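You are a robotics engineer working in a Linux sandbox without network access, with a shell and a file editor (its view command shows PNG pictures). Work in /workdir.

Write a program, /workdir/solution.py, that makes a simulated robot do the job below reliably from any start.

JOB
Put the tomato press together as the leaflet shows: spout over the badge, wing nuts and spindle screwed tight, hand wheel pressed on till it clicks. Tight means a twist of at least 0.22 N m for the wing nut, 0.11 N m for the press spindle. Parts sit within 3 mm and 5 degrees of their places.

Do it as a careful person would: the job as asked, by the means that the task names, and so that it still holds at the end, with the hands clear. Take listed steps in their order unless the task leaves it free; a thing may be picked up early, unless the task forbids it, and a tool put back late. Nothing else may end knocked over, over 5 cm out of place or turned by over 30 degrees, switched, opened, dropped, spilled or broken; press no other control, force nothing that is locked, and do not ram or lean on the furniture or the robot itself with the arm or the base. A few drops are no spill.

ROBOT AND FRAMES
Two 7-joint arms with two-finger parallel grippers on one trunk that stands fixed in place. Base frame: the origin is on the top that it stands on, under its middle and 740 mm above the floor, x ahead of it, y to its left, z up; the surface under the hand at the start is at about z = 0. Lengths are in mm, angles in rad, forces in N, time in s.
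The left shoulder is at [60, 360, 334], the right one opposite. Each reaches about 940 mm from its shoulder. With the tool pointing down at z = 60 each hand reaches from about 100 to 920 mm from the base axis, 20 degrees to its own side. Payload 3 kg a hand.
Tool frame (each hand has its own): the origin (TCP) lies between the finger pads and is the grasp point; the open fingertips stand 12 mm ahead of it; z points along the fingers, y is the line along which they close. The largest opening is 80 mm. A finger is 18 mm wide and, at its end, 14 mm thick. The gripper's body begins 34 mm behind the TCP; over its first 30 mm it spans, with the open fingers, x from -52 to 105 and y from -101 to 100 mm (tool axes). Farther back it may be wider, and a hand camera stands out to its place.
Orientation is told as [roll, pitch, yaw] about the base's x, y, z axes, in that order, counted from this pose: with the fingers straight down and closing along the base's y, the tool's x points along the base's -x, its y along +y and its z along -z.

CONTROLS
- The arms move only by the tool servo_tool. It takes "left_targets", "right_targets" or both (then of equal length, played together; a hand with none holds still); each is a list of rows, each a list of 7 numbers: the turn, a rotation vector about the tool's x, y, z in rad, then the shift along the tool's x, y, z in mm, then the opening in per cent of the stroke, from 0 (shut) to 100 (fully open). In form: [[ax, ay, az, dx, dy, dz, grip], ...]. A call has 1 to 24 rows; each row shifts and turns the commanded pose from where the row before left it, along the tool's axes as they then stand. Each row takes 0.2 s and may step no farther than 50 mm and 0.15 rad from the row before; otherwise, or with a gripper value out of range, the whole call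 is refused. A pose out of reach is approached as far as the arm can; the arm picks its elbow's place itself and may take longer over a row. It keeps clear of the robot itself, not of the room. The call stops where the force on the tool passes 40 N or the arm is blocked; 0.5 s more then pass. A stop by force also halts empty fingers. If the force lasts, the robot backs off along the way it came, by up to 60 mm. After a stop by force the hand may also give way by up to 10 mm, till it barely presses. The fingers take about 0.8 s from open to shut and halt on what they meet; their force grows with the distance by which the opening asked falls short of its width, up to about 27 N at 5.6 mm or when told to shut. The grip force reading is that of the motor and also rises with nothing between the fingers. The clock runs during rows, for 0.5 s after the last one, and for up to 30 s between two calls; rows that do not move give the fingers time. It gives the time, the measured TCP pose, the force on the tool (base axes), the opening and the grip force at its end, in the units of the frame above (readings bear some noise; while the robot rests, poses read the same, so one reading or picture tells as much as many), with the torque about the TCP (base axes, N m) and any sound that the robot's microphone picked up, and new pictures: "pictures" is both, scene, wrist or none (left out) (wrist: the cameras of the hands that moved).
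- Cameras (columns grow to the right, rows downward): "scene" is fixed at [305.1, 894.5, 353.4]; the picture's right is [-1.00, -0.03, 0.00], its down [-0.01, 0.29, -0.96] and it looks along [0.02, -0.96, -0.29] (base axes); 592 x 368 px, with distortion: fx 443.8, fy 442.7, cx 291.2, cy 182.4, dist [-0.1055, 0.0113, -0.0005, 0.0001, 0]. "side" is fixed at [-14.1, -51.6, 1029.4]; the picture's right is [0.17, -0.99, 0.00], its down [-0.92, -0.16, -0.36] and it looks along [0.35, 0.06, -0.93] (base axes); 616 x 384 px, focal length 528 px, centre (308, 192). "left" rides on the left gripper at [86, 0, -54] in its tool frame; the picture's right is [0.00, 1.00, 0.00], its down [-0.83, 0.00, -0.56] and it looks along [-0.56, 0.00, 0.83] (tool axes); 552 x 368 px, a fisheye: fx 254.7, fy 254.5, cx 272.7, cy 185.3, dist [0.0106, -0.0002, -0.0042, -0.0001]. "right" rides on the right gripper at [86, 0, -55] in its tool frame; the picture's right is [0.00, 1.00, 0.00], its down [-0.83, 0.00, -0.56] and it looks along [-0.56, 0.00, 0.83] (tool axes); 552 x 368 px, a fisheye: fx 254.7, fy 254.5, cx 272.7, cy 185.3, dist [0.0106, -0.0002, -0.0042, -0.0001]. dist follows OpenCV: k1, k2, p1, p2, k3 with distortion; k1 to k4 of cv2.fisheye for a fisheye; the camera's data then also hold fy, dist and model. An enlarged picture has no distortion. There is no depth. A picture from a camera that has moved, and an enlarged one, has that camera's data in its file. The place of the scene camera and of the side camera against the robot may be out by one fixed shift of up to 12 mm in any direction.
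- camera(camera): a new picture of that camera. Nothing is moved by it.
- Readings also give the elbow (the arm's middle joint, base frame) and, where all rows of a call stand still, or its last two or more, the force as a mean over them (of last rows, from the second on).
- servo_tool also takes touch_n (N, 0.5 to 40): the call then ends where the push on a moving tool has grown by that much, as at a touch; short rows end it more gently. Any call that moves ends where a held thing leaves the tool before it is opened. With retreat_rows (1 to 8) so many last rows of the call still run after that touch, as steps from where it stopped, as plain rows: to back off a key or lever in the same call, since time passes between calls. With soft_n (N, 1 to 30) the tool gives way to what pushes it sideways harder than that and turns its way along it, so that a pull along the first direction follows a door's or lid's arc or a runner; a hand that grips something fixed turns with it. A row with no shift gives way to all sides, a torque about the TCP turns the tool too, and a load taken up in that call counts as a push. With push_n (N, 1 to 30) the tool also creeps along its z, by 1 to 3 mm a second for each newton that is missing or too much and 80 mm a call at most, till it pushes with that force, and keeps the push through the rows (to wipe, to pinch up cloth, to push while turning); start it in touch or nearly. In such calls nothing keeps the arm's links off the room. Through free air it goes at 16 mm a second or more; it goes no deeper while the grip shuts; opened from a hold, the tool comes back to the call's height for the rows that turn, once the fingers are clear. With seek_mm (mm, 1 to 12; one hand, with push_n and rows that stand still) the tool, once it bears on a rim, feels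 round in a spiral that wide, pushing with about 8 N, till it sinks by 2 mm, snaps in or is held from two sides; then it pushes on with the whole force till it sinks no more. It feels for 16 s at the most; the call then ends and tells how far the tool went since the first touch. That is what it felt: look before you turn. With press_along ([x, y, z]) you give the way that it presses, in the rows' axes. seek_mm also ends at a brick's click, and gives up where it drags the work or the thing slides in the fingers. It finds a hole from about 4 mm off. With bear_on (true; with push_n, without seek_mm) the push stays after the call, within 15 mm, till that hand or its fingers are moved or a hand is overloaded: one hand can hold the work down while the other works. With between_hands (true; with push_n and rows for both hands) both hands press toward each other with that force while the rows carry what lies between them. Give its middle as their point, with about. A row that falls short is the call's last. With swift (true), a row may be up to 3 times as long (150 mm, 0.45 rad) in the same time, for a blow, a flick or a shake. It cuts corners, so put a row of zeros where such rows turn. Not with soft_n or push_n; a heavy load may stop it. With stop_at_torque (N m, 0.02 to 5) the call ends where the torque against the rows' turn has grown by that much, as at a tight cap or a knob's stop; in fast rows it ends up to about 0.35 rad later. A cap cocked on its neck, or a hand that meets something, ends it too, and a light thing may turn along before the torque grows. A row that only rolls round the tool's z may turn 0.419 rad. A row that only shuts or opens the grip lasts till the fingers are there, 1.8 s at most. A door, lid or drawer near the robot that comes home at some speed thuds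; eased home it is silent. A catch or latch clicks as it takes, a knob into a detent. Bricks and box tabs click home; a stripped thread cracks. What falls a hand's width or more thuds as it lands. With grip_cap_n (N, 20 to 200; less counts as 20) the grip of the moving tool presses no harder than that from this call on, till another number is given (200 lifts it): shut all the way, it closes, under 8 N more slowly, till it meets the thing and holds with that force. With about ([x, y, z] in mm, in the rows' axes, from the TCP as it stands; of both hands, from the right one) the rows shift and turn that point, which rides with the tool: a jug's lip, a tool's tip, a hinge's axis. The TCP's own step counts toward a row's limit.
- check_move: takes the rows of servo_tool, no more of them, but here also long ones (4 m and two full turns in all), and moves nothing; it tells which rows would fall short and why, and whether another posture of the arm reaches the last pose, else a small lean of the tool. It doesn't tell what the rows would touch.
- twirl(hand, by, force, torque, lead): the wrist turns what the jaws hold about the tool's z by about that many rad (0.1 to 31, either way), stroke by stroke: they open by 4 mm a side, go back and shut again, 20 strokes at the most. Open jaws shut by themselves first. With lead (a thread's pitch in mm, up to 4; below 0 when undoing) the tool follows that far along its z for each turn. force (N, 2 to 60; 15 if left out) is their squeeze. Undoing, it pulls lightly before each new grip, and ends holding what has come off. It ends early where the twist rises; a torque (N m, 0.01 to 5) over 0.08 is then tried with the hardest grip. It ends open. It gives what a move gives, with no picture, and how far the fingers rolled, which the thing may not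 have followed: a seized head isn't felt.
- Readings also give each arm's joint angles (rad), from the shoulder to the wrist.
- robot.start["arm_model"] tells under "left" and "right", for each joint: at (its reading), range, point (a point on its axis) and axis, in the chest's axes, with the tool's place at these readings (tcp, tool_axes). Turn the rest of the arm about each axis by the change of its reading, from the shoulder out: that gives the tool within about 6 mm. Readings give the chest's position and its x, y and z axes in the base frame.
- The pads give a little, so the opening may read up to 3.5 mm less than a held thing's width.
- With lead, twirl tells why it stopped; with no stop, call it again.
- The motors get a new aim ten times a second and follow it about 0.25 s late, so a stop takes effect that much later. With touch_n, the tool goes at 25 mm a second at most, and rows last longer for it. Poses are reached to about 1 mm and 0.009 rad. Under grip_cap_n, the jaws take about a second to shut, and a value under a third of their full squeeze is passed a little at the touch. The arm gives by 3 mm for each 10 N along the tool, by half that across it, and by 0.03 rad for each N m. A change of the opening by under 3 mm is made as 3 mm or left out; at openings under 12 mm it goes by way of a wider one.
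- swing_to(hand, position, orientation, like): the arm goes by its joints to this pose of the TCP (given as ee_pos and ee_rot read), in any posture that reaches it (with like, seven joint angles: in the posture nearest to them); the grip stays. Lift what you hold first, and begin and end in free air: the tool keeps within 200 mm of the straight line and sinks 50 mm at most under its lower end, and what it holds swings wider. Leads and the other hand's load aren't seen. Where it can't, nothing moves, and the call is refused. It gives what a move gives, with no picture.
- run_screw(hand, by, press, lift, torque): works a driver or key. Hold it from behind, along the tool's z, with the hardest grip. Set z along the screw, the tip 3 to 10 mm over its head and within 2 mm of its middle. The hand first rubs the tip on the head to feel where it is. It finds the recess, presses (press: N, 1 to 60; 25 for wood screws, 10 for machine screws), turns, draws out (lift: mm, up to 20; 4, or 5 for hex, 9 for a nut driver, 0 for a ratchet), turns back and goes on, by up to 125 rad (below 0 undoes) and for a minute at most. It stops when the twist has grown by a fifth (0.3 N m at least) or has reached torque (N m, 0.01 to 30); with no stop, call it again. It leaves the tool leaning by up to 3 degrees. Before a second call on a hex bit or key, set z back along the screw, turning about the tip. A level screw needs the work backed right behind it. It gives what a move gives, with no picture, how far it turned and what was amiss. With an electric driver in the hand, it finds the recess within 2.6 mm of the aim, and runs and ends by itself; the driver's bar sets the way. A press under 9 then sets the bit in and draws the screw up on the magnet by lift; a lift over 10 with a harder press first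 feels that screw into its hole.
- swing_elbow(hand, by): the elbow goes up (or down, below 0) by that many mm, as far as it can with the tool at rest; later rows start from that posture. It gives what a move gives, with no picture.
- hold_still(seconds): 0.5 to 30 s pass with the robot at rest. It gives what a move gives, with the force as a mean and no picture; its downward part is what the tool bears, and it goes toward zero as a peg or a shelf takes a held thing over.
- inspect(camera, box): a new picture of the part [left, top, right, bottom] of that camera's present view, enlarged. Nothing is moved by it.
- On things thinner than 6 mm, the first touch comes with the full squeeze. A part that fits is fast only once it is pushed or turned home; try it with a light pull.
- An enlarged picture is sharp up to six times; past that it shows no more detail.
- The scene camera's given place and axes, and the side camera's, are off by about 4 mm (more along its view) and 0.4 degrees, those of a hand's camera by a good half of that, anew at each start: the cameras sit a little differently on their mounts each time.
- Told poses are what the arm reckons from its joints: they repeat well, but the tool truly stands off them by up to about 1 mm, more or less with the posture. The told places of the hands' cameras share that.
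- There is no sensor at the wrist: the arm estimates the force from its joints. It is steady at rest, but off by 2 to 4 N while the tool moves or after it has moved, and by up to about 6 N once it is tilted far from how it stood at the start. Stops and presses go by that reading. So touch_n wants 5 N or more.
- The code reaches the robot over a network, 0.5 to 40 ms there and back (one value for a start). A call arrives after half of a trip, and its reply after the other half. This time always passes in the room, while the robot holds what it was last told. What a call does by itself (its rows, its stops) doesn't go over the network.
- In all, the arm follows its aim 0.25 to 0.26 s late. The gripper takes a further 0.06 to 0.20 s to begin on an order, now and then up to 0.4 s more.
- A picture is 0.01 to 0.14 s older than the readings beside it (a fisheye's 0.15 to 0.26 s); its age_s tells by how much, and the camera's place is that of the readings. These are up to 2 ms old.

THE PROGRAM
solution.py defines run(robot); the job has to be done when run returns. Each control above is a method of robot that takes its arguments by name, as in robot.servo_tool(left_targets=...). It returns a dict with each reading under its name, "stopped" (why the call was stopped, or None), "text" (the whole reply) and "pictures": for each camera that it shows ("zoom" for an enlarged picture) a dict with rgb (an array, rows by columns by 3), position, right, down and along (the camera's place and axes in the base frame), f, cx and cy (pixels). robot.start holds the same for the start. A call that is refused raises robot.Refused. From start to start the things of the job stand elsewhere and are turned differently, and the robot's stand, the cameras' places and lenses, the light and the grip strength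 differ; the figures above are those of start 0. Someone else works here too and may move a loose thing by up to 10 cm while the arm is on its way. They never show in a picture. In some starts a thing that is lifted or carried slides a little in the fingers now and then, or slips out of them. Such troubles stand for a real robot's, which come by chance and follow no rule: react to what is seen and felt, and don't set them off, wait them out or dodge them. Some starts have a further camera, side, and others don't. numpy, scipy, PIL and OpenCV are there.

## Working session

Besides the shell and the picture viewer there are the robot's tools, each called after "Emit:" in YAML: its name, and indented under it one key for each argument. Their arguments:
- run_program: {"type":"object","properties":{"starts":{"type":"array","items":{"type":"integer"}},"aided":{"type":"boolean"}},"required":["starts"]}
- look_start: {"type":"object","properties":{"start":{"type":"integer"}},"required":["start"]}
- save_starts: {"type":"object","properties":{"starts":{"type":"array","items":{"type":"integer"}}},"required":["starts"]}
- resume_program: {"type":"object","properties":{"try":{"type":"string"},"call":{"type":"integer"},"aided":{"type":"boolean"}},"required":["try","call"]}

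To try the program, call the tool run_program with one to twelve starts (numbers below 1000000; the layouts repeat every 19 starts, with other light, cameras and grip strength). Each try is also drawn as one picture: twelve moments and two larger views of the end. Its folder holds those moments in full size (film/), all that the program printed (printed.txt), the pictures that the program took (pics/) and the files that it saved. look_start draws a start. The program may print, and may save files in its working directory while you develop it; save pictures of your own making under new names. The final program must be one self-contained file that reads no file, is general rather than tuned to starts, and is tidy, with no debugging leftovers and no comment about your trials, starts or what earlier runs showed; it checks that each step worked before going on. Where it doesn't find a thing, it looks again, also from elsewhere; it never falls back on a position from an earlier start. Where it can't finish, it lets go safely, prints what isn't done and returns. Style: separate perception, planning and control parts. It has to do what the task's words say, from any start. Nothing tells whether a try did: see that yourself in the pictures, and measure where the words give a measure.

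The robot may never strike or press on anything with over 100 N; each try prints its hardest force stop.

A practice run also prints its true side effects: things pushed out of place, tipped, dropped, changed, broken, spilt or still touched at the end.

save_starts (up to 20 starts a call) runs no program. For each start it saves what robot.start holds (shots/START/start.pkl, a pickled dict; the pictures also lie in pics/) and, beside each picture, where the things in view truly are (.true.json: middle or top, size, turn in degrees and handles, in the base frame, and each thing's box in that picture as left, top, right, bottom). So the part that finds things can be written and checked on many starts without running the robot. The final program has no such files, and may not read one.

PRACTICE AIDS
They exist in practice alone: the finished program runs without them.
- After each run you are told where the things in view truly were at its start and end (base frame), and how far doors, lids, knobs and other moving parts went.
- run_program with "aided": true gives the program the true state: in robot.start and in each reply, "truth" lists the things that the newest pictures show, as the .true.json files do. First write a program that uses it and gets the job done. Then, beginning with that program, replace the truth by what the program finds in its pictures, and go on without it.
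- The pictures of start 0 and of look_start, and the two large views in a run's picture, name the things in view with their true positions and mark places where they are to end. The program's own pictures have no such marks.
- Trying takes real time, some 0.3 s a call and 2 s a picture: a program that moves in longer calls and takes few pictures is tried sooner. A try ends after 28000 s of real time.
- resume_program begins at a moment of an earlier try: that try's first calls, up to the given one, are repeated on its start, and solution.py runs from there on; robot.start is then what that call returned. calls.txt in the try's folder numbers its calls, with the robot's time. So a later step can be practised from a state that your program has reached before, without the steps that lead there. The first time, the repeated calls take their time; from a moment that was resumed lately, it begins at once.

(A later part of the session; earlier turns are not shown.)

```bash
cd /workdir; cat src/e_zgrasps.py
```

```text
# ======================================================================================
# Planning II: grips, and the moves that bring a part to its place
# ======================================================================================

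PAD_MIDDLE = 3.4


class Grasp(NamedTuple):
    pose: np.ndarray     # of the tool, in the part's frame
    width: float
    cost: float = 0.0

    @property
    def straight(self):
        """Whether the hand is in line with the part."""
        return self.pose[2, 2] < -0.997 and np.linalg.norm(self.pose[:2, 3]) < 4.0


def pinches(point, width, leans, spins=(0.0,), depths=(PAD_MIDDLE, 6.0, 8.0), cost=0.0):
    """Grips across a point of a part. The depth is how far ahead of the TCP that point lies."""
    return [Grasp(shift(*point) @ rot_z(spin) @ rot_y(lean) @ TOOL_DOWN @ shift(z=-depth), width,
                  cost + 0.6 * abs(lean) + 0.25 * (depth - depths[0]))
            for lean in np.radians(leans) for spin in spins for depth in depths]


def corner_pinches(point, width, leans, cost):
    """Grips across a point just above the ground, with the corners of the leaning fingertips."""
    return [Grasp(shift(*point) @ shift(1.5 / math.tan(2 * lean), 0, -0.7) @ rot_y(lean) @ TOOL_DOWN
                  @ shift(math.copysign(9.0, lean), 0, -FINGER_TIP), width, cost + 0.6 * abs(lean))
            for lean in np.radians(leans)]


SLIGHT_LEANS = (0, -15, 15, -30, 30, 45)
ALL_LEANS = (0, *[sign * lean for lean in (15, 30, 40, 50, 62, 75, 90, 110, 130) for sign in (1, -1)])
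QUARTER = math.pi / 2
GRASPS = {
    "basin": pinches((0, 0, 9), 10, (0, -15, 15), np.radians(range(30, 151, 20)), (8.5,))
    + pinches((0, 0, 9), 10, (0,), np.radians(range(-180, 1, 30)), (8.5,), cost=2.5),
    "disc": pinches((0, 0, 18), 23.6, SLIGHT_LEANS),
    "drum": pinches((0, 46.3, 57), 3.2, (0, -15, 15, 30), (0.0, math.pi), (PAD_MIDDLE,)),
    "plate": pinches((0, 0, 46), 23.6, SLIGHT_LEANS + (-45, 60, -60, 75, 90), depths=(PAD_MIDDLE,)),
    "button": pinches((0, 0, 8), 24, ALL_LEANS, depths=(6.0, 8.0)),
    "sleeve": pinches((0, 0, 104), 20, (0,), depths=(PAD_MIDDLE,))
    + pinches((0, 0, 97), 20, ALL_LEANS[1:15], depths=(PAD_MIDDLE, 6.0), cost=0.5),
    "crossbar": pinches((0, 0, 9), 32, SLIGHT_LEANS[:5], depths=(5.0, 7.0))
    + pinches((28, 0, 9), 32, SLIGHT_LEANS[:5], (0.0, math.pi), (5.0, 7.0), cost=2.0)
    + pinches((0, 0, 21), 27.8, (0,), (QUARTER,), (9.9,), cost=4.0),
    "washer": pinches((0, 0, 1.5), 22, (0, -15, 15), depths=(8.0, 9.5, 11.3))
    + corner_pinches((0, 0, 1.5), 22, (-18, 18, -30, 30, -42, 42, -55, 55), 3.0),
    "nut": pinches((0, 0, 15), 41.5, ALL_LEANS + (150, -150, 180), (QUARTER,), (PAD_MIDDLE, 6.0, 8.0, 9.2))
    + [Grasp(shift(z=7) @ rot_x(QUARTER) @ g.pose, 14.5, g.cost)
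       for g in pinches((0, 0, 0), 14.5, (0,), (0.0, math.pi), (6.0,), cost=3.0)],
    "spindle": pinches((0, 0, 46), 23.6, ALL_LEANS)
    + pinches((0, 0, 22), 12.5, (-90, 90), depths=(PAD_MIDDLE,), cost=3.0),
    "wheel": pinches((0, 0, 20), 56, SLIGHT_LEANS + (-45,), depths=(PAD_MIDDLE, 6.0)),
}
# With the fingers on both sides of its hub, a wing nut is turned by its wings as with a spanner.
WING_FORK = pinches((0, 0, 12.6), 18.5, (0,), depths=(PAD_MIDDLE,))
FORK_LAG = 0.65    # how far the wings then trail behind the hand


def pad_contacts(points, spots):
    """Where the pads meet a part's points (tool axes) if the TCP is at each of the spots (x, z):
    the y of both pads, how far inside its pad the worse contact lies, and how skew the two contacts are."""
    x, z = points[:, 0] - spots[:, :1], points[:, 2] - spots[:, 1:]
    inside = np.minimum(8.8 - np.abs(x), np.minimum(11.2 - z, z + 5.3))
    swept, recess = (np.abs(x) < 10.5) & (z < 13), np.maximum(0, -0.5 * (z + 6))
    ends, margins, spans = [], [], []
    for side in (-1, 1):
        reach = np.where(swept, side * points[:, 1] - recess, -1e3)
        touching = reach > reach.max(1, keepdims=True) - 0.3
        ends.append(side * reach.max(1))
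        margins.append(np.where(touching & swept, inside, -9).max(1))
        spans.append([[np.where(touching, sign * v, -1e3).max(1) for v in (x, z)] for sign in (-1, 1)])
    apart = np.maximum(0, -np.minimum(np.add(spans[0][0], spans[1][1]), np.add(spans[0][1], spans[1][0])))
    return *ends, np.minimum(*margins), np.hypot(*apart) / np.maximum(ends[1] - ends[0], 1.0)


def closing_frames(body, swerves):
    """Frames whose y axes are the lines worth closing along: the part's own axes, and those made level."""
    frames = []
    for (x, y, z), swerve in itertools.product(body.pose[:3, :3].T, swerves):
        if abs(z) < 0.6:
            across = shift(*body.middle[:2]) @ rot_z(math.atan2(y, x) - QUARTER + swerve)
            frames += [across @ rot_x(roll) for roll in spaced(0.0, math.asin(z), 0.12)[:3] if roll == 0 or abs(roll) > 0.04]
    return frames


def improvised_grasps(body, space, swerves, pitches):
    """Grips on a part as it happens to lie, for which the hand has room."""
    reach, grasps = body.shape.reach, []
    points = body.surface(1.2 if reach < 30 else 2.5).astype(np.float32)
    tips = finger_points(0.02, 3.0)
    tips = tips[tips[:, 2] > FINGER_TIP - 1]
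    for ground, pitch in itertools.product(closing_frames(body, swerves), np.radians(pitches)):
        frame, across = ground @ rot_y(pitch) @ TOOL_DOWN, min(reach / 2, 40.0)
        levels = apply(inverse(ground), points)[:, 2]
        levels = spaced(max(levels.min() + 9, levels.max() - 22), max(levels.max() + 6, levels.min() + 18), 0.7)
        spots = apply(inverse(frame) @ ground, [(u + 5 * math.sin(pitch), 0, level)
                                                for u in np.linspace(-across, across, 11) for level in levels])
        local = apply(inverse(frame), points).astype(np.float32)
        first, second, margin, skew = pad_contacts(local, spots[:, ::2].astype(np.float32))
        spots[:, 1], widths = (first + second) / 2, second - first
        off_middle = np.linalg.norm((apply(frame, spots + (0, 0, PAD_MIDDLE)) - body.middle)[:, :2], axis=1)
        costs = 1.0 + 0.6 * abs(pitch) + 0.9 * np.maximum(0, 4.5 - margin) + 6 * skew + 0.06 * off_middle
        valid = np.flatnonzero((margin > 1.0) & (skew < 0.3) & (widths > 2.5) & (widths < FULL_GAP - 8))
        for play in (-0.5, 3.5):
            spread = np.sign(tips[:, 1:2]) * (0, 1, 0) * (widths[valid, None, None] / 2 + play)
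            ends = apply(frame, spots[valid, None] + tips + spread)
            valid = valid[(ends[..., 2] > space.heights.height(ends, 1.5) + 0.8).all(1)]
        valid = valid[np.argsort(costs[valid])]
        for spin in (0, math.pi):
            tools = np.tile(frame @ rot_z(spin), (len(valid), 1, 1))
            tools[:, :3, 3] = apply(frame, spots[valid])
            fitting = ((spots[valid[k]], k) for k in np.flatnonzero(space.body_free(tools, 1.5)))
            grasps += [Grasp(inverse(body.pose) @ tools[k], widths[valid[k]], costs[valid[k]])
                       for _, k in itertools.islice(spread_out(fitting, 3.0), 2)]
    return grasps


class Place(NamedTuple):
    """Somewhere for a part to be: all the poses that will do."""

    poses: list
    entry: float = 0.0
    drop: float = 0.0
    support: Body = None
    straight: bool = False     # whether the hand must be in line with the part
    cost: float = 0.0
    foot: np.ndarray = None    # where the part comes to stand, if it is set down leaning

    def at_rest(self, pose):
        return pose if self.foot is None else placed(upright(pose), self.foot)


class Hold(NamedTuple):
    """A hand on a part."""

    part: np.ndarray
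    grasp: Grasp
    opening: float
    rise: float
    cost: float
    joints: np.ndarray = None
    hover: np.ndarray = None

    @property
    def tool(self):
        return moved(self.part @ self.grasp.pose, self.rise * UP)


class Move(NamedTuple):
    side: str
    pick: Hold
    put: Hold
    place: Place

    @property
    def cost(self):
        return self.pick.cost + self.put.cost + self.pick.grasp.cost + self.place.cost


def hand_points(gap, load=None, grasp=None):
    """Points on the hand, and on a shape that it holds, in the tool's frame."""
    points = [HAND.surface(12.0), finger_points(gap, 8.0)]
    if load is not None:
        points.append(apply(inverse(grasp), load.surface(9.0)))
    return np.concatenate(points)


def clears_part(shape, hold):
    """Whether the open hand can come straight down to its hold without touching the part."""
    points = np.concatenate([finger_points(hold.opening, 3.0), PALM])
    lifted = apply(hold.grasp.pose, points) + np.array([-1.2, 2, 5, 9, 14, 22, 34])[:, None, None] * hold.part[2, :3]
    return not shape.contains(lifted, -1.5).any()


class MovePlanner:
    """Finds the first of the moves that take one part to its goal."""

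    def __init__(self, body, spaces, grasps=None):
        self.body, self.spaces, self.grasps = body, spaces, grasps or GRASPS[body.kind]
        self.start = self._place_at(body.pose)
        self._fitting, self._reached = {}, {}

    def improvise(self, pose, thorough=False):
        """Also consider the grips that suit the part only as it lies at this pose."""
        if thorough or tilt_of(pose) > 0.05:
            options = ((0.0, -0.14, 0.14, -0.27, 0.27), range(-55, 56, 5)) if thorough else ((0.0,), range(-45, 46, 15))
            known = np.array([grasp.pose for grasp in self.grasps])
            self.grasps = self.grasps + [
                grasp for grasp in improvised_grasps(Body(self.body.kind, pose), self.spaces["left"], *options)
                if np.abs((known - grasp.pose) * (20, 20, 20, 1)).max((1, 2)).min() > 0.5]

    def start_in_hand(self, side, grasp):
        """Plan from the part being held already."""
        self.start, self.grasps = Place([]), self.grasps + [grasp]
        hold, key = Hold(self.body.pose, grasp, grasp.width, 0.0, 0.0), (id(self.start), len(self.grasps) - 1)
        self._fitting[key] = self.start, [hold]
        self._reached.update({(s, *key): hold if s == side else None for s in SIDES})

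    def _fitting_holds(self, place, index):
        """The holds with one grasp for which the hand has room."""
        key = id(place), index
        if key not in self._fitting:
            grasp, space, holds = self.grasps[index], self.spaces["left"], {}
            tools = np.reshape(place.poses, (-1, 4, 4)) @ grasp.pose
            for rise, play in itertools.product(sorted({0.0, place.drop / 2, place.drop}), (6.0, 3.5)):
                opening = min(max(grasp.width + 2 * play, 13.0), FULL_GAP)
                todo = np.array([k for k, tool in enumerate(tools) if k not in holds and tool[2, 2] < 0.2], int)
                poses = shift(z=rise) @ tools[todo]
                fits = space.hand_free(poses, opening, 1.5)
                fits[fits] = space.fingers_free(poses[fits], grasp.width - 1, 0.0)
                roomy = space.hand_free(poses[fits], opening, 4.5)
                for k, easy in zip(todo[fits], roomy):
                    cost = 0.2 * rise + 0.2 * (6 - play) + (0.0 if easy else 1.0) + 0.5 * (1 + tools[k, 2, 2])
                    cost += 4.0 * abs(tools[k, 2, 1])
                    holds[k] = Hold(place.poses[k], grasp, opening, rise, cost)
            self._fitting[key] = place, sorted(holds.values(), key=lambda hold: hold.cost)
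        return self._fitting[key][1]

    def _best_hold(self, side, place, index):
        key = side, id(place), index
        if key not in self._reached:
            space, holds = self.spaces[side], self._fitting_holds(place, index)
            joints, strain = space.best_postures([hold.tool for hold in holds], wrist_room=place.straight)
            ranked = [hold._replace(joints=q, cost=hold.cost + s) for hold, q, s in zip(holds, joints, strain) if s < np.inf]
            ranked.sort(key=lambda hold: hold.cost)
            checked = (self._with_hover(space, hold, place) for hold in ranked[:8])
            self._reached[key] = next((hold for hold in checked if hold), None)
        return self._reached[key]

    def _with_hover(self, space, hold, place):
        for opening in (hold.opening, hold.opening + 10):
            hold = hold._replace(opening=min(opening, FULL_GAP))
            if clears_part(self.body.shape, hold) and space.hand_free([hold.tool], hold.opening, 1.5)[0]:
                points = hand_points(hold.opening, self.body.shape, hold.grasp.pose)
                hover = space.rise_clear(hold.joints, points, max(place.entry + 20, 45))
                return None if hover is None else hold._replace(hover=hover)
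        return None

    def carry(self, start, end):
        """The cheapest single move between two places, or None."""
        bounds = []
        for index, grasp in enumerate(self.grasps):
            if (grasp.straight or not end.straight) and self._fitting_holds(start, index) \
                    and self._fitting_holds(end, index):
                least = sum(self._fitting_holds(place, index)[0].cost for place in (start, end))
                bounds.append((least + grasp.cost + end.cost, index))
        best = None
        for bound, index in sorted(bounds):
            if best and best.cost < bound + 1.5:
                break
            for side in self.spaces:
                pick = self._best_hold(side, start, index)
                put = pick and self._best_hold(side, end, index)
                if put and (not best or Move(side, pick, put, end).cost < best.cost):
                    best = Move(side, pick, put, end)
        return best

    def _place_at(self, pose):
        return Place(look_alikes(self.body.kind, pose))

    def _by_way_of(self, start, stands, goal):
        best = None
        for stand in stands:
            if best and best.cost < stand.cost + 6:
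                break
            move = self.carry(start, stand)
            if move and (not best or move.cost < best.cost) and self.carry(self._place_at(stand.at_rest(move.put.part)), goal):
                best = move
        return best

    def first_move(self, goal, stands, spots):
        """Straight to the goal; else to a stand where the part is gripped anew; else to an open spot."""
        move = self.carry(self.start, goal) or self._by_way_of(self.start, stands(), goal)
        if move:
            return move
        for spot in spots():
            move = self.carry(self.start, spot)
            if move:
                self.improvise(move.put.part)
                there = self._place_at(move.put.part)
                if self.carry(there, goal) or self._by_way_of(there, stands(), goal):
                    return move
        return None

    def any_move(self, places):
        return next(filter(None, (self.carry(self.start, place) for place in places)), None)

    def hold_from_above(self):
        """The side, and its hold, with which to turn or press the part where it is; or None."""
        place = Place(look_alikes(self.body.kind, self.body.upright_pose), straight=True)
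        index = next(k for k, grasp in enumerate(self.grasps) if grasp.straight)
        holds = [(side, self._best_hold(side, place, index)) for side in self.spaces]
        return min((found for found in holds if found[1]), key=lambda found: found[1].cost, default=None)


def plan_move(body, goal, scene, spaces, holder=None):
    """The next move that takes a part toward its goal or, without a goal, to an open spot; or None.
    holder: the side and the grasp, if it is held already."""
    planner, heights = MovePlanner(body, spaces), spaces["left"].heights
    stands = functools.lru_cache(None)(lambda: stands_for(body, scene, heights))
    spots = functools.lru_cache(None)(lambda: open_spots(body, scene, heights))

    def search():
        return planner.first_move(goal, stands, spots) if goal else planner.any_move(spots())

    if holder:
        planner.start_in_hand(*holder)
        hanging = TOOL_DOWN @ inverse(holder[1].pose)
        return search() or planner.any_move(spots()) or planner.any_move(spots_for(body, scene, heights, [hanging], 24.0))
    planner.improvise(body.pose)
    move = search() if body.moves < 4 else None
    if move or not body.examined and goal:
        return move
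    planner.improvise(body.pose, thorough=True)
    return search()


def all_yaws(pose):
    return [shift(*pose[:3, 3]) @ rot_z(a) @ placed(pose, (0, 0, 0)) for a in circle_of(24)]


def seat_of(fit, scene):
    return upright(scene.part(fit.mate).pose) @ shift(*fit.seat)


def goal_of(fit, scene):
    """Where a part is to be brought; screwing or pressing it home comes after that."""
    pose = moved(seat_of(fit, scene), fit.stand_off * UP)
    support = scene.part(fit.guide or fit.mate)
    if fit.guide:
        pose = placed(pose, [*support.pose[:2, 3], pose[2, 3]])
    poses = look_alikes(fit.kind, pose) if fit.kind in ("basin", "crossbar") else all_yaws(shift(*pose[:3, 3]))
    return Place(poses, fit.entry - fit.stand_off, fit.drop, support, straight=fit.stand_off > 0)


def height_over_seat(body, fit, scene):
    """How far a part is above its seat, if it is in line with it and turned the right way; else infinity.
    A part that fits closely cannot be out of line once it has gone down."""
    offset = inverse(seat_of(fit, scene)) @ body.upright_pose
    height = offset[2, 3]
    aside, tilt = fit.play + 0.4 * min(body.moves, 4) if fit.play else 6.0, 0.075
    if fit.stand_off:
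        aside, tilt = (3.5, 0.15) if height > fit.stand_off - 2 else (9.0, 0.25)
    turned = fit.kind == "basin" and abs(yaw_of(offset)) > 0.07
    if turned or np.linalg.norm(offset[:2, 3]) > aside or tilt_of(body.pose) > tilt or height < -3.0:
        return math.inf
    return height


def ground_points(scene, near):
    """Points on the boards and on the table, clear of the press: the nearest first, but those by the robot late."""
    across = [board.pose[1, 3] for board in scene.boards] or [0.0]
    points = grid_over([(170, min(across) - 90), (530, max(across) + 90)], 45.0)
    points = points[~scene.built[0].covers(points, -SHUT_IN - 15)]
    cramped = sum(np.maximum(0, 270 - np.linalg.norm(np.abs(points[:, :2]) - by, axis=1)) for by in (SHOULDER, MAST))
    points = points[np.argsort(np.linalg.norm(points - near, axis=1) + 3 * cramped)]
    return points + scene.ground(points + BOARD_TOP * UP)[:, None] * UP


def has_room(shape, pose, scene, heights, margin):
    """Whether a part at this pose has level, empty ground under and around it."""
    points = apply(pose, shape.surface(9.0))
    level = points[:, 2].min()
    return heights.height(points, margin).max() < level + 2 and \
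        scene.ground(points * (1, 1, 0) + BOARD_TOP * UP, 8.0).min() > level - 3


def spread_out(places, apart):
    """Those of the (point, anything) pairs that are not close to an earlier one."""
    kept = []
    for point, value in places:
        if all(np.linalg.norm(point - other) > apart for other in kept):
            kept.append(point)
            yield point, value


def stands_for(body, scene, heights):
    """Where a part may be stood upright, to be gripped anew from above. A nut also rights itself from a lean."""
    if body.kind in ("spindle", "sleeve"):
        tubes = [board for board in scene.boards if (body.kind, board.kind) == ("spindle", "peg board")]
        return [Place(all_yaws(shift(*apply(board.pose @ TUBE, (0, 0, 10)))), 32.0, 6.0, board) for board in tubes]
    options = ((point, [pose for pose in all_yaws(shift(*point)) if has_room(body.shape, pose, scene, heights, 14.0)])
               for point in ground_points(scene, body.middle))
    stands = []
    for point, poses in spread_out((option for option in options if option[1]), 80.0):
        groups = [[pose] for pose in poses[::2]] if body.kind == "basin" else [poses]
        for group, lean in itertools.product(groups, (0.0, 0.22, 0.44) if body.kind == "nut" else (0.0,)):
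            edge = shift(y=body.shape.high[1])
            tips = [rot_z(roll) @ inverse(edge) @ rot_x(lean) @ edge @ rot_z(-roll)
                    for roll in ((0.0, -NUT_ROLL, NUT_ROLL) if lean else (0.0,))]
            cost = 3.0 + np.linalg.norm(point - body.middle) / 300 + lean
            stands.append(Place([pose @ tip for pose in group for tip in tips], cost=cost, foot=point))
    return stands


def spots_for(body, scene, heights, lies, drop):
    """Where a part may be laid down in one of these ways, with room around it."""
    def poses_at(point):
        for lie, yaw in itertools.product(lies, circle_of(4)):
            pose = rot_z(yaw - yaw_of(lie @ rot_y(-QUARTER))) @ lie
            pose = moved(pose, point - apply(pose, body.shape.middle))
            pose = moved(pose, (point[2] - apply(pose, body.shape.surface(3.0))[:, 2].min()) * UP)
            if has_room(body.shape, pose, scene, heights, 27.0):
                yield pose

    options = ((point, list(poses_at(point))) for point in ground_points(scene, (360, 0.7 * body.middle[1], 0)))
    spread = spread_out((option for option in options if option[1]), 80.0)
    return [Place(look_alikes(body.kind, pose, 4) if LOOKS[body.kind].round else [pose], drop=drop)
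            for _, poses in itertools.islice(spread, 7) for pose in poses]


def open_spots(body, scene, heights):
    """Where a part may be laid down: on its side if it can be stood up from there, or else as it lies now."""
    lies, drop = [], 6.0
    if body.kind == "nut":
        lies = [rot_x(QUARTER) @ rot_z(roll) for roll in (-NUT_ROLL, NUT_ROLL)]
    elif body.kind == "button" and body.pose[2, 2] < -0.5:
        lies = [rot_x(QUARTER)]
    elif body.kind == "wheel" and body.pose[2, 2] < 0.1:
        lies, drop = [rot_x(math.radians(80 if body.pose[2, 2] < -0.5 else 43))], 14.0
    return spots_for(body, scene, heights, lies, drop) + spots_for(body, scene, heights, [body.pose], 6.0)
```

```bash
cd /workdir; cat src/e_planning.py; cat dev/l.sh dev/st.py dev/p6.py
```

```text
# ======================================================================================
# Planning: free space, postures and paths
# ======================================================================================

MAST, MAST_RADIUS = (-45.0, 0.0), 30.0
SHELF_DEPTH, SHELF_UNDERSIDE = 260.0, 725.0
SHOULDER, PEDESTAL_RADIUS = (60.0, 360.0), 76.0

# Postures in which an arm waits: the usual one, and another for when the press stands close to its shoulder.
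PARKINGS = {"left": np.array([[-0.6, -0.75, 0, 2.35, 0, 1.54, 0], [-1.9, -0.35, 0, 2.35, 0, 2.0, 0]]),
            "right": np.array([[0.0, -0.75, 0, 2.35, 0, 1.54, 0], [-0.4, -0.75, 0, 2.35, 0, 1.54, 0]])}


def parking_for(arm, scene):
    """The waiting posture that leaves the other hand room to turn above the press's columns."""
    options = PARKINGS[arm.side]
    if not scene.built:
        return options[0]
    above = apply(scene.built[0].pose, [(x, 0, z) for x in COLUMNS for z in (250, 330, 400)])
    room = nearest(arm.balls(arm.frames(options))[0], above)
    return options[np.argmax(np.minimum(room, 190.0))]


def transform_all(poses, points):
    return points.astype(np.float32) @ poses[:, :3, :3].transpose(0, 2, 1).astype(np.float32) \
        + poses[:, None, :3, 3].astype(np.float32)


def nearest(first, second):
    """For each of n sets of points, the least distance to another set (or to its own n-th set)."""
    second = second[None] if second.ndim == 2 else second
    return np.sqrt(((first[:, :, None] - second[:, None]) ** 2).sum(-1).min((1, 2)))


def finger_points(gap, step):
    return np.concatenate([apply(frame, FINGER.surface(step)) for frame in finger_frames(gap)])


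class FreeSpace:
    """What one arm may do while the other arm and all things stand still."""

    def __init__(self, heights, walls, arm, other_arm, other_joints):
        self.heights, self.arm = heights, arm
        self.front_wall, self.side_wall = walls
        self.pedestals = np.array([arm.shoulder[:2], other_arm.shoulder[:2]])
        balls, hand = other_arm.balls(other_arm.frames(other_joints))
        self.other = np.concatenate([balls[0], hand[0]])

    def _above(self, points, margin, rise):
        return (points[..., 2] > self.heights.height(points, margin) + rise).all(1)

    def _from_walls(self, points):
        return np.minimum(self.front_wall - points[..., 0], points[..., 1] - self.side_wall).min(1)

    def _from_shelf(self, points):
        return np.hypot(np.maximum(0, self.front_wall - SHELF_DEPTH - points[..., 0]),
                        np.maximum(0, SHELF_UNDERSIDE - points[..., 2])).min(1)

    @staticmethod
    def _from_mast(points):
        return np.linalg.norm(points[..., :2] - MAST, axis=-1).min(1) - MAST_RADIUS

    def fingers_free(self, poses, gap, margin):
        return self._above(transform_all(poses, finger_points(gap, 3.0)), margin, 0.7)

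    def body_free(self, poses, margin):
        """Whether the hand, apart from its fingers, fits at each pose."""
        free = np.ones(len(poses), bool)
        for step in (40.0, 18.0, 7.0):
            body = transform_all(poses[free], HAND.surface(step))
            free[free] = self._above(body, margin + 4.0, margin + 1.0) & (self._from_walls(body) > 30)
        return free

    def hand_free(self, poses, gap, margin):
        """Whether the hand fits at each pose; the fingers may come nearer to things than its body."""
        poses = np.asarray(poses)
        free = self.fingers_free(poses, gap, margin)
        free[free] = self.body_free(poses[free], margin)
        return free

    def _room(self, frames):
        """The least room, beyond a basic allowance, between this arm and walls, shelf and robot."""
        balls, hand = self.arm.balls(frames)
        big, small = self.arm.BALL_RADIUS, self.arm.HAND_BALL_RADIUS
        room = [self._from_walls(balls[:, 2:]) - big - 12, self._from_walls(hand) - small - 12,
                self._from_shelf(balls) - big, self._from_shelf(hand) - small - 25,
                SHELF_UNDERSIDE - hand[..., 2].max(1) - small,
                self._from_mast(balls) - big, self._from_mast(hand) - small - 12,
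                nearest(balls[:, 2:], self.other) - 2 * big - 34, nearest(hand, self.other) - big - small - 34,
                (nearest(balls[:, -6:], balls[:, :3]) - 2 * big - 12) / 2.5, nearest(hand, balls[:, :10]) - big - small - 5]
        corners = transform_all(frames[:, 7], self.arm.HAND_CORNERS)
        for points, radius, top in ((balls[:, 9:], big - 10, 400), (hand, small - 10, 400), (corners, 24, 126)):
            off_axis = np.linalg.norm(points[:, :, None, :2] - self.pedestals, axis=-1).min(-1)
            room.append(np.maximum(off_axis - PEDESTAL_RADIUS, points[..., 2] - top).min(1) - radius)
        return np.min(room, axis=0)

    def _arm_above(self, frames, margin):
        outer = self.arm.balls(frames)[0][:, 2:-1]
        return (outer[..., 2] > self.heights.ball_height(outer, self.arm.BALL_RADIUS + margin)).all(1)

    def arm_free(self, joints, margin=12.0, room=None):
        joints = np.atleast_2d(joints)
        frames = self.arm.frames(joints)
        return self._arm_above(frames, margin) & (self._room(frames) > (margin if room is None else room))

    def hovers(self, tools, points, margin=12.0):
        """Whether the given points of hand and load are well above all things at each tool pose."""
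        return self._above(transform_all(np.asarray(tools), points), margin + 10, margin + 6)

    def travel_free(self, joints, points, margin=12.0, room=None):
        joints = np.atleast_2d(joints)
        free = self.arm_free(joints, margin, room)
        free[free] = self.hovers(self.arm.frames(joints[free])[:, 7], points, margin)
        return free

    def strain(self, joints):
        """A measure of how awkward postures are."""
        frames = self.arm.frames(joints)
        axes = frames[:, :7, :3, 2]
        jacobian = np.concatenate([np.cross(axes, frames[:, 7:, :3, 3] - frames[:, :7, :3, 3]) / 400, axes], 2)
        agility = np.linalg.svd(jacobian, compute_uv=False)[:, -1]
        near_limit = np.maximum(0, 0.4 - np.minimum(joints - self.arm.limits[:, 0], self.arm.limits[:, 1] - joints))
        return (12 * (near_limit ** 2).sum(1) + 12 * np.maximum(0, 0.22 - agility)
                + np.maximum(0, 600 - frames[:, 3, 2, 3]) / 150
                + np.maximum(0, 25 - self._room(frames)) / 15
                + 0.25 * (joints[:, [0, 2]] ** 2).sum(1) + 0.08 * joints[:, 4] ** 2)

    def best_postures(self, poses, near=None, wrist_room=False):
        """For each pose the best free posture and its cost; the cost is infinite where there is none."""
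        best, cost = np.zeros((len(poses), 7)), np.full(len(poses), np.inf)
        if len(poses):
            index, joints = self.arm.postures(poses)
            keep = (np.abs(joints[:, [0, 2, 4]]) < 2.2).all(1)
            keep[keep] = self.arm_free(joints[keep], 8.0, 5.0) & self.arm.welcome(joints[keep])
            index, joints = index[keep], joints[keep]
            costs = self.strain(joints)
            if wrist_room:
                costs += 3.0 * np.abs(joints[:, 6] - self.arm.stroke_start)
            if near is not None:
                costs += 0.15 * np.linalg.norm(joints - near, axis=1)
            order = np.argsort(-costs)
            best[index[order]], cost[index[order]] = joints[order], costs[order]
        return best, cost

    def lookout(self, eye, aim, near, points):
        """A posture in which the hand's camera looks from about this place at the aim, or None."""
        poses, misses = [], []
        for offset in ((0, 0, 0), (0, 0, 40), (30, 0, 0), (-30, 0, 0), (0, 30, 0), (0, -30, 0)):
            camera = shift(*np.add(eye, offset))
            along = unit(aim - camera[:3, 3])
            for sign in (1, -1):
                right = unit(np.cross(np.cross(along, (0, sign, 0)), along))
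                camera[:3, :3] = np.c_[right, np.cross(along, right), along]
                poses.append(camera @ rot_x(-0.19) @ inverse(CAMERA_MOUNT))
                misses.append(np.linalg.norm(offset) / 40)
        joints, costs = self.best_postures(poses, near)
        order = [k for k in np.argsort(costs + misses) if costs[k] < np.inf]
        return next((joints[k] for k in order if self.travel_free(joints[k], points)[0]), None)

    def glide(self, joints, goal):
        """The posture after a straight move of the tool, or None if the arm is not free all the way."""
        start = self.arm.tool(joints)
        length = np.linalg.norm(goal[:3, 3] - start[:3, 3]) + 150 * np.linalg.norm(rotation_vector(inverse(start) @ goal))
        passed, slack = [joints], min(0.02, self.arm.slack(joints) - 0.03)
        for share in spaced(0.0, 1.0, 30 / max(length, 1.0))[1:]:
            passed.append(self.arm.follow(passed[-1], blend(start, goal, share)))
            if passed[-1] is None or np.abs(passed[-1] - passed[-2]).max() > 0.5 or self.arm.slack(passed[-1]) < slack:
                return None
        room = min(3.0, self._room(self.arm.frames(joints))[0] - 1)
        return passed[-1] if self.arm_free(np.array(passed[1:]), 4.0, room).all() else None

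    def way_free(self, joints, way, points):
        """Whether the tool may move straight from pose to pose, near to where it hovers."""
        for start, end in zip(way, way[1:]):
            if not self.hovers([blend(start, end, share) for share in np.linspace(0, 1, 9)[1:]], points, 2.0).all():
                return False
            joints = self.glide(joints, end)
            if joints is None:
                return False
        return True

    def rise_clear(self, joints, points, least):
        """The posture straight above this one from which the arm may travel, or None."""
        tool = self.arm.tool(joints)
        for lift in least + np.arange(0, 260, 20):
            raised = moved(tool, lift * UP)
            if self.hovers([raised], points, 13.0)[0]:
                hover = self.glide(joints, raised)
                if hover is None or self.travel_free(hover, points, room=-math.inf)[0]:
                    return hover
        return None

    def above(self, joints, points):
        """This posture if the arm may travel from it, else one straight above it, else None."""
        return joints if self.travel_free(joints, points, 9.0, -math.inf)[0] else self.rise_clear(joints, points, 10)

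    def _margin_at(self, joints, points):
        """The margin to things that a way from or to these postures can keep, or None."""
        return next((m for m in (7.0, 2.0, -3.0) if self.travel_free(joints, points, m, -math.inf).all()), None)

    def _line_free(self, start, end, points):
        steps = int(np.abs((end - start) * [1, 1, 1, 1, 0.6, 0.6, 0.3]).sum() / 0.04) + 2
        line = np.linspace(start, end, steps + 1)[1:-1]
        room = min(9.0, self._room(self.arm.frames([start, end])).min() - 1)
        margin = self._margin_at([start, end], points)
        if margin is None or self.arm.welcome([start, end]).all() and not self.arm.welcome(line).all():
            return False
        return all(self.travel_free(part, points, margin, room).all() for part in (line[::5], line))

    def path(self, start, goal, points):
        """Joint waypoints from start to goal (two random trees, then cut short), or None."""
        if self._margin_at([start, goal], points) is None:
            return None
        if self._line_free(start, goal, points):
            return [goal]
        random, trees = self.arm.random, [[[start]], [[goal]]]
        for attempt in range(1500):
            branches = trees[attempt % 2]
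            anchor = branches[random.integers(len(branches))][-1] if attempt % 3 == 2 else \
                start + random.uniform() * (goal - start)
            target = anchor + random.normal(0, random.uniform(0.15, min(0.3 + attempt / 100, 1.2)), 7)
            if not (self.arm.slack(target) > 0.05 and self.travel_free(target, points)[0] and self.arm.welcome(target)[0]):
                continue
            reached = []
            for tree in trees:
                for branch in sorted(tree, key=lambda b: np.linalg.norm(b[-1] - target) + 0.3 * len(b))[:2]:
                    if self._line_free(branch[-1], target, points):
                        reached.append(branch + [target])
                        tree.append(reached[-1])
                        break
            if len(reached) == 2:
                return self._shorten(reached[0] + reached[1][-2::-1], points, random)[1:]
        return None

    def _shorten(self, path, points, random):
        for _ in range(25):
            k = int(random.integers(1, len(path) - 1))
            if self._line_free(path[k - 1], path[k + 1], points):
                path = path[:k] + path[k + 1:]
                if len(path) == 2:
                    break
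                continue
            share = random.uniform(0.2, 0.8)
            between = path[k - 1] + share * (path[k + 1] - path[k - 1])
            nearer = path[k] + random.uniform(0.1, 0.5, 7) * (between - path[k])
            if self.travel_free(nearer, points, 9.0)[0] and self._line_free(path[k - 1], nearer, points) \
                    and self._line_free(nearer, path[k + 1], points):
                path[k] = nearer
        return path
#!/bin/bash
# l.sh run [from call] : compact log
cat /workdir/runs/$1*/log.txt | sed 's/np.float64//g;s/array//g;s/  */ /g;s/\[ /[/g;s/stopped in row \([0-9]*\) ([a-z]* hand): the force on the tool changed /touch\1/' | awk -v f=${2:-0} -F'[][]' '$2>=f' | grep -vE "^\[[0-9]+\] (survey|edge|leaflet|drying board|peg board|mount) " | cut -c1-${W:-170}
exec(open('/workdir/dev/vis.py').read());exec(open('/workdir/dev/log.py').read());exec(open('/workdir/dev/fake.py').read())
def note(*a): pass
def show(*a): pass
def rig_of(state):
    if state.startswith('found/'):
        n=int(state[6:]);B,walls=pickle.load(open(f'/workdir/dev/found{n}.pkl','rb'));sc=Scene();sc.walls=walls
        for k,p in B:
            b=Body(k,p);(sc.built if k=='base' else sc.others if k=='leaflet' else sc.boards if 'board' in k else sc.loose).append(b)
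        for b in sc.boards+sc.built: b.pose[2,3]=0
        for b in sc.loose: sc.set_down(b)
        r=Fake(n%19);rig=Rig(r,sc)
        for s,a in rig.arms.items(): r.q[s]=parking_for(a.model,rig.scene).copy()
        for a in rig.arms.values(): a.read(r.rep())
        return r,rig
    f=glob.glob('/workdir/runs/'+state)[0];n=int(f.split('start')[1].split('/')[0])%19
    r=Fake(n);rig=Rig(r,Scene());load_state(rig,pickle.load(open(f,'rb')))
    for s,a in rig.arms.items(): r.q[s]=parking_for(a.model,rig.scene).copy()
    for a in rig.arms.values(): a.read(r.rep())
    return r,rig
def put_arm(r,rig,side,q,gap=35):
    r.q[side]=np.array(q,float);r.gap[side]=gap;rig.arms[side].opening=gap;rig.arms[side].read(r.rep());return rig.arms[side]
def lean(g): return int(round(np.degrees(np.arccos(np.clip(-g.pose[2,2],-1,1)))))
import os,json
def survey_views(run,lo=19,hi=56):
    """the near survey views of a run between two call numbers"""
    d=glob.glob('/workdir/runs/'+run+'*')[0];S=pickle.load(open(sorted(glob.glob(d+'/state_*'))[0],'rb'))
    mv=[l.replace('[',' ').replace(']',' ').split() for l in open(d+'/moves.txt')];mv=[m for m in mv if m[2] in 'lr']
    Z=sorted(glob.glob(d+'/pics/*_zoom.json'),key=lambda f:int(os.path.basename(f).split('_')[0]));views=[]
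    for f in Z:
        c=json.load(open(f));n=int(os.path.basename(f).split('_')[0])
        if not lo+3<=n<=hi*1.35: continue
        pose=camera_pose(c);best=None
        for m in mv:
            if lo<=int(m[0])<=hi and m[1]=='swing':
                v=[float(x) for x in m[4:10]];T=pose_from_reading(v[:3],v[3:]);e=np.linalg.norm((T@CAMERA_MOUNT)[:3,3]-pose[:3,3])
                if e<6: best=(m[2],T)
        if best is None: continue
        a=S['arms']['left' if best[0]=='l' else 'right']
        v=View(cv2.imread(f[:-4]+'png')[:,:,::-1].copy(),pose@a['mount_error'],c['f'],(c['cx']-.5,c['cy']-.5),[(FINGER,best[1]@fr) for fr in finger_frames(80)]);v.wood=a['wood'];v.name=n;views.append(v)
    return views
exec(open('/workdir/dev/st.py').read())
def plan_from(state,kinds=None):
    r,rig=rig_of(state);sc=rig.scene;out=[];T0=time.time()
    for fit in LEAFLET_STEPS[len(sc.built)-1:]:
        B=[b for b in sc.loose if b.kind==fit.kind]
        if not B: out.append(fit.kind+' MISSING');break
        body=B[0];goal=goal_of(fit,sc);txt=fit.kind+'(%d,%d t%d r%d):'%(*body.middle[:2],np.degrees(tilt_of(body.pose)),np.degrees(np.arcsin(body.pose[2,0])))
        if kinds and fit.kind not in kinds: body.pose=moved(goal.poses[0],-fit.stand_off*UP);sc.build(body);continue
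        for rep in range(4):
            t=time.time();m=plan_move(body,goal,sc,rig.working_spaces([body]))
            if m is None: txt+=' NONE(%.0fs)'%(time.time()-t);body.pose=goal.poses[0];break
            pt=lambda h:np.degrees(np.arccos(-h.tool[2,2]*.99999))
            txt+=' %s%d%s w%.0f p%.0f/%.0f c%.1f'%(m.side[0],lean(m.pick.grasp),'' if any(m.pick.grasp is g for g in GRASPS[fit.kind]) else 'i',m.pick.grasp.width,pt(m.pick),pt(m.put),m.cost)+('' if m.place is goal else '>(%d,%d t%d)'%(*m.put.part[:2,3],np.degrees(tilt_of(m.put.part))))+('(%.0fs)'%(time.time()-t) if time.time()-t>8 else '')
            body.pose=m.place.at_rest(m.put.part)
            if m.place is goal: break
        if fit.stand_off:
            body.pose=moved(body.pose,-fit.stand_off*UP);sp=rig.working_spaces([body])
            for G in [None]+[WING_FORK]*(fit.kind=='nut'):
                h=MovePlanner(body,sp,G).hold_from_above();txt+=' +%s%.1f'%(h[0][0],h[1].cost) if h else ' +NONE'
        out.append(txt);sc.build(body)
    print(state,'%.0fs'%(time.time()-T0),'\n   '+'\n   '.join(out),flush=True)
if __name__=='__main__':
    kinds=[a for a in sys.argv[1:] if '/' not in a]
    for a in sys.argv[1:]:
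        if '/' in a: plan_from(a,kinds)
```

```bash
cd /workdir; W=200 dev/l.sh 042_start87 | grep -v TRUTH | tail -42; tail -5 runs/042_start87/moves.txt | cut -c1-220; ls -l --time-style=full-iso runs/042_start83 runs/042_start80; cat runs/042_start83/printed.txt; tail -3 runs/042_start83/log.txt | cut -c1-300
```

```text
[174] down False [-0.05 0.25 -0.06] [3.20 -2.40 0.40]
[175] shut 22.300 [3.20 -2.50 0.70]
[179] grip disc 22.300 [-0.97 0.21 0.24] [-0.00 0.00 -0.00] 0.697
[184] grip disc 22.300 [-0.87 0.21 0.37] [-0.00 -0.00 -0.00] 0.762
[185] settle 0 [-0.14 0.12 0.45] 0.006
[187] touch 1.827 [2.10 -0.90 -1.80]
[187] inserted [0.38 -0.54 -1.15] [2.10 -0.90 -1.80] [0.07 0.27 0.18]
[188] open 35.300 [2.10 -1.00 -2.10]
[190] ===== disc left [305.00 434.09 19.15] 0.256 23.600 4.173 [196.61 113.94 22.00] 0.000 35.600 35.600 0.000
[204] examine disc [305.21 433.18 19.22] 0.000 moved [0.21 -0.91 0.07] 0.707
[205] settle 0 [0.01 -0.32 -0.40] 0.005
[206] down False [0.59 0.42 -0.80] [2.50 -0.20 -0.30]
[207] shut 22.600 [2.60 -0.40 0.00]
[211] grip disc 22.600 [-0.14 -0.57 0.30] [0.00 0.00 -0.00] 0.630
[211] TROUBLE the left arm finds no way to where it is needed
[211] ===== disc left held 0.361 23.600 2.002 [196.61 113.94 22.00] 0.000 23.600 35.600 0.000
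[211] TROUBLE the left arm finds no way to where it is needed
[211] ===== disc left held 0.361 23.600 2.002 [196.61 113.94 22.00] 0.000 23.600 35.600 0.000
[211] TROUBLE the left arm finds no way to where it is needed
[211] ===== disc left held 0.361 23.600 2.002 [196.61 113.94 22.00] 0.000 23.600 35.600 0.000
[211] TROUBLE the left arm finds no way to where it is needed
[211] ===== disc left held 0.361 23.600 2.002 [196.61 113.94 22.00] 0.000 23.600 35.600 0.000
[211] TROUBLE the left arm finds no way to where it is needed
[211] ===== disc left held 0.361 23.600 2.002 [196.61 113.94 22.00] 0.000 23.600 35.600 0.000
[211] TROUBLE the left arm finds no way to where it is needed
[211] ===== disc left held 0.361 23.600 2.002 [196.61 113.94 22.00] 0.000 23.600 35.600 0.000
[211] TROUBLE the left arm finds no way to where it is needed
[211] ===== disc left held 0.361 23.600 2.002 [196.61 113.94 22.00] 0.000 23.600 35.600 0.000
[211] TROUBLE the left arm finds no way to where it is needed
[211] ===== disc left held 0.361 23.600 2.002 [196.61 113.94 22.00] 0.000 23.600 35.600 0.000
[211] TROUBLE the left arm finds no way to where it is needed
[211] ===== disc left held 0.361 23.600 2.002 [196.61 113.94 22.00] 0.000 23.600 35.600 0.000
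[211] TROUBLE the left arm finds no way to where it is needed
[211] ===== disc left held 0.361 23.600 2.002 [196.61 113.94 22.00] 0.000 23.600 35.600 0.000
[211] TROUBLE the left arm finds no way to where it is needed
[211] ===== disc left held 0.361 23.600 2.002 [196.61 113.94 22.00] 0.000 23.600 35.600 0.000
[211] TROUBLE the left arm finds no way to where it is needed
[211] ===== disc left held 0.361 23.600 0.792 [350.00 164.09 -0.30] 0.000 23.600 35.600 0.000
[221] grip disc 22.300 [-0.94 0.44 0.02] [-0.00 0.01 -0.00] 0.657
[227] settle 4 [0.29 0.30 -0.09] 0.005
[229] inserted [0.71 -0.20 0.39] [1.50 -0.70 0.70] [0.12 0.24 0.05]
[230] open 35.300 [1.70 -0.50 1.00]
231 servo l 4 [351.50 163.70  31.80] [ 0.00 -0.01  2.22] [-0.45  0.44  0.77  2.71 -1.21  0.33 -2.59] [ 2.50 -1.90 -1.70] 35.3   
232 servo l 2 [351.10 164.40  66.10] [ 0.00 -0.01  2.22] [-0.65  0.30  1.02  2.79 -0.93  0.33 -2.81] [ 1.70  1.00 -2.30] 35.3   
233 swing l 0 [438.00 305.20 152.60] [-0.62 -0.03  3.02] [-0.62 -0.05  0.97  2.65 -0.76  0.87 -2.33] [-1.00  0.90  2.50] 35.3   
234 swing l 0 [233.70 646.50 254.90] [-0.49  0.59 -0.67] [-1.20 -0.19  0.43  2.50 -0.39  1.44 -1.15] [ 1.80 -2.50  0.70] 35.3   
235 swing l 0 [-22.00 599.70 372.20] [0.01 0.86 1.90] [-1.89 -0.35 -0.01  2.35 -0.00  2.00  0.00] [ 2.90  0.50 -2.30] 35.3   
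runs/042_start80:
total 168
-rw-r--r-- 1 agent agent   1549 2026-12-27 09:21:53.501220939 +0000 log.txt
-rw-r--r-- 1 agent agent   2801 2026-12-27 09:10:22.205191781 +0000 moves.txt
drwxr-xr-x 2 agent agent   4096 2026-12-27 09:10:23.303430760 +0000 pics
-rw-r--r-- 1 agent agent      0 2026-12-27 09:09:33.191380017 +0000 printed.txt
-rw-r--r-- 1 agent agent 158245 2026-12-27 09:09:31.828464242 +0000 solution.py

runs/042_start83:
total 1408
-rw-r--r-- 1 agent agent    1062 1970-01-01 00:00:00.000000000 +0000 calls.txt
drwxr-xr-x 2 agent agent    4096 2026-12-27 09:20:14.077216745 +0000 film
-rw-r--r-- 1 agent agent 1261148 1970-01-01 00:00:00.000000000 +0000 film.png
-rw-r--r-- 1 agent agent    1221 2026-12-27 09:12:16.421196599 +0000 log.txt
-rw-r--r-- 1 agent agent    2816 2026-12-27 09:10:20.741191720 +0000 moves.txt
drwxr-xr-x 2 agent agent    4096 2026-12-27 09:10:21.925163584 +0000 pics
-rw-r--r-- 1 agent agent       0 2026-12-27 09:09:31.149189628 +0000 printed.txt
-rw-r--r-- 1 agent agent  158245 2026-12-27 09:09:30.752322152 +0000 solution.py
[56] drum [(np.float64(0.78), array([438.00, 205.00,  40.00]), 0), (np.float64(0.27), array([301.00, 435.00,  44.00]), 0)]
[56] plate [(np.float64(0.79), array([283.00, 277.00,  39.00]), 0), (np.float64(0.14), array([297.00, 550.00,  33.00]), 0)]
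[56] disc [(np.float64(0.67), array([302.00, 433.00,  18.00]), 0), (np.float64(0.46), array([437.00, 206.00,  18.00]), 0)]
```

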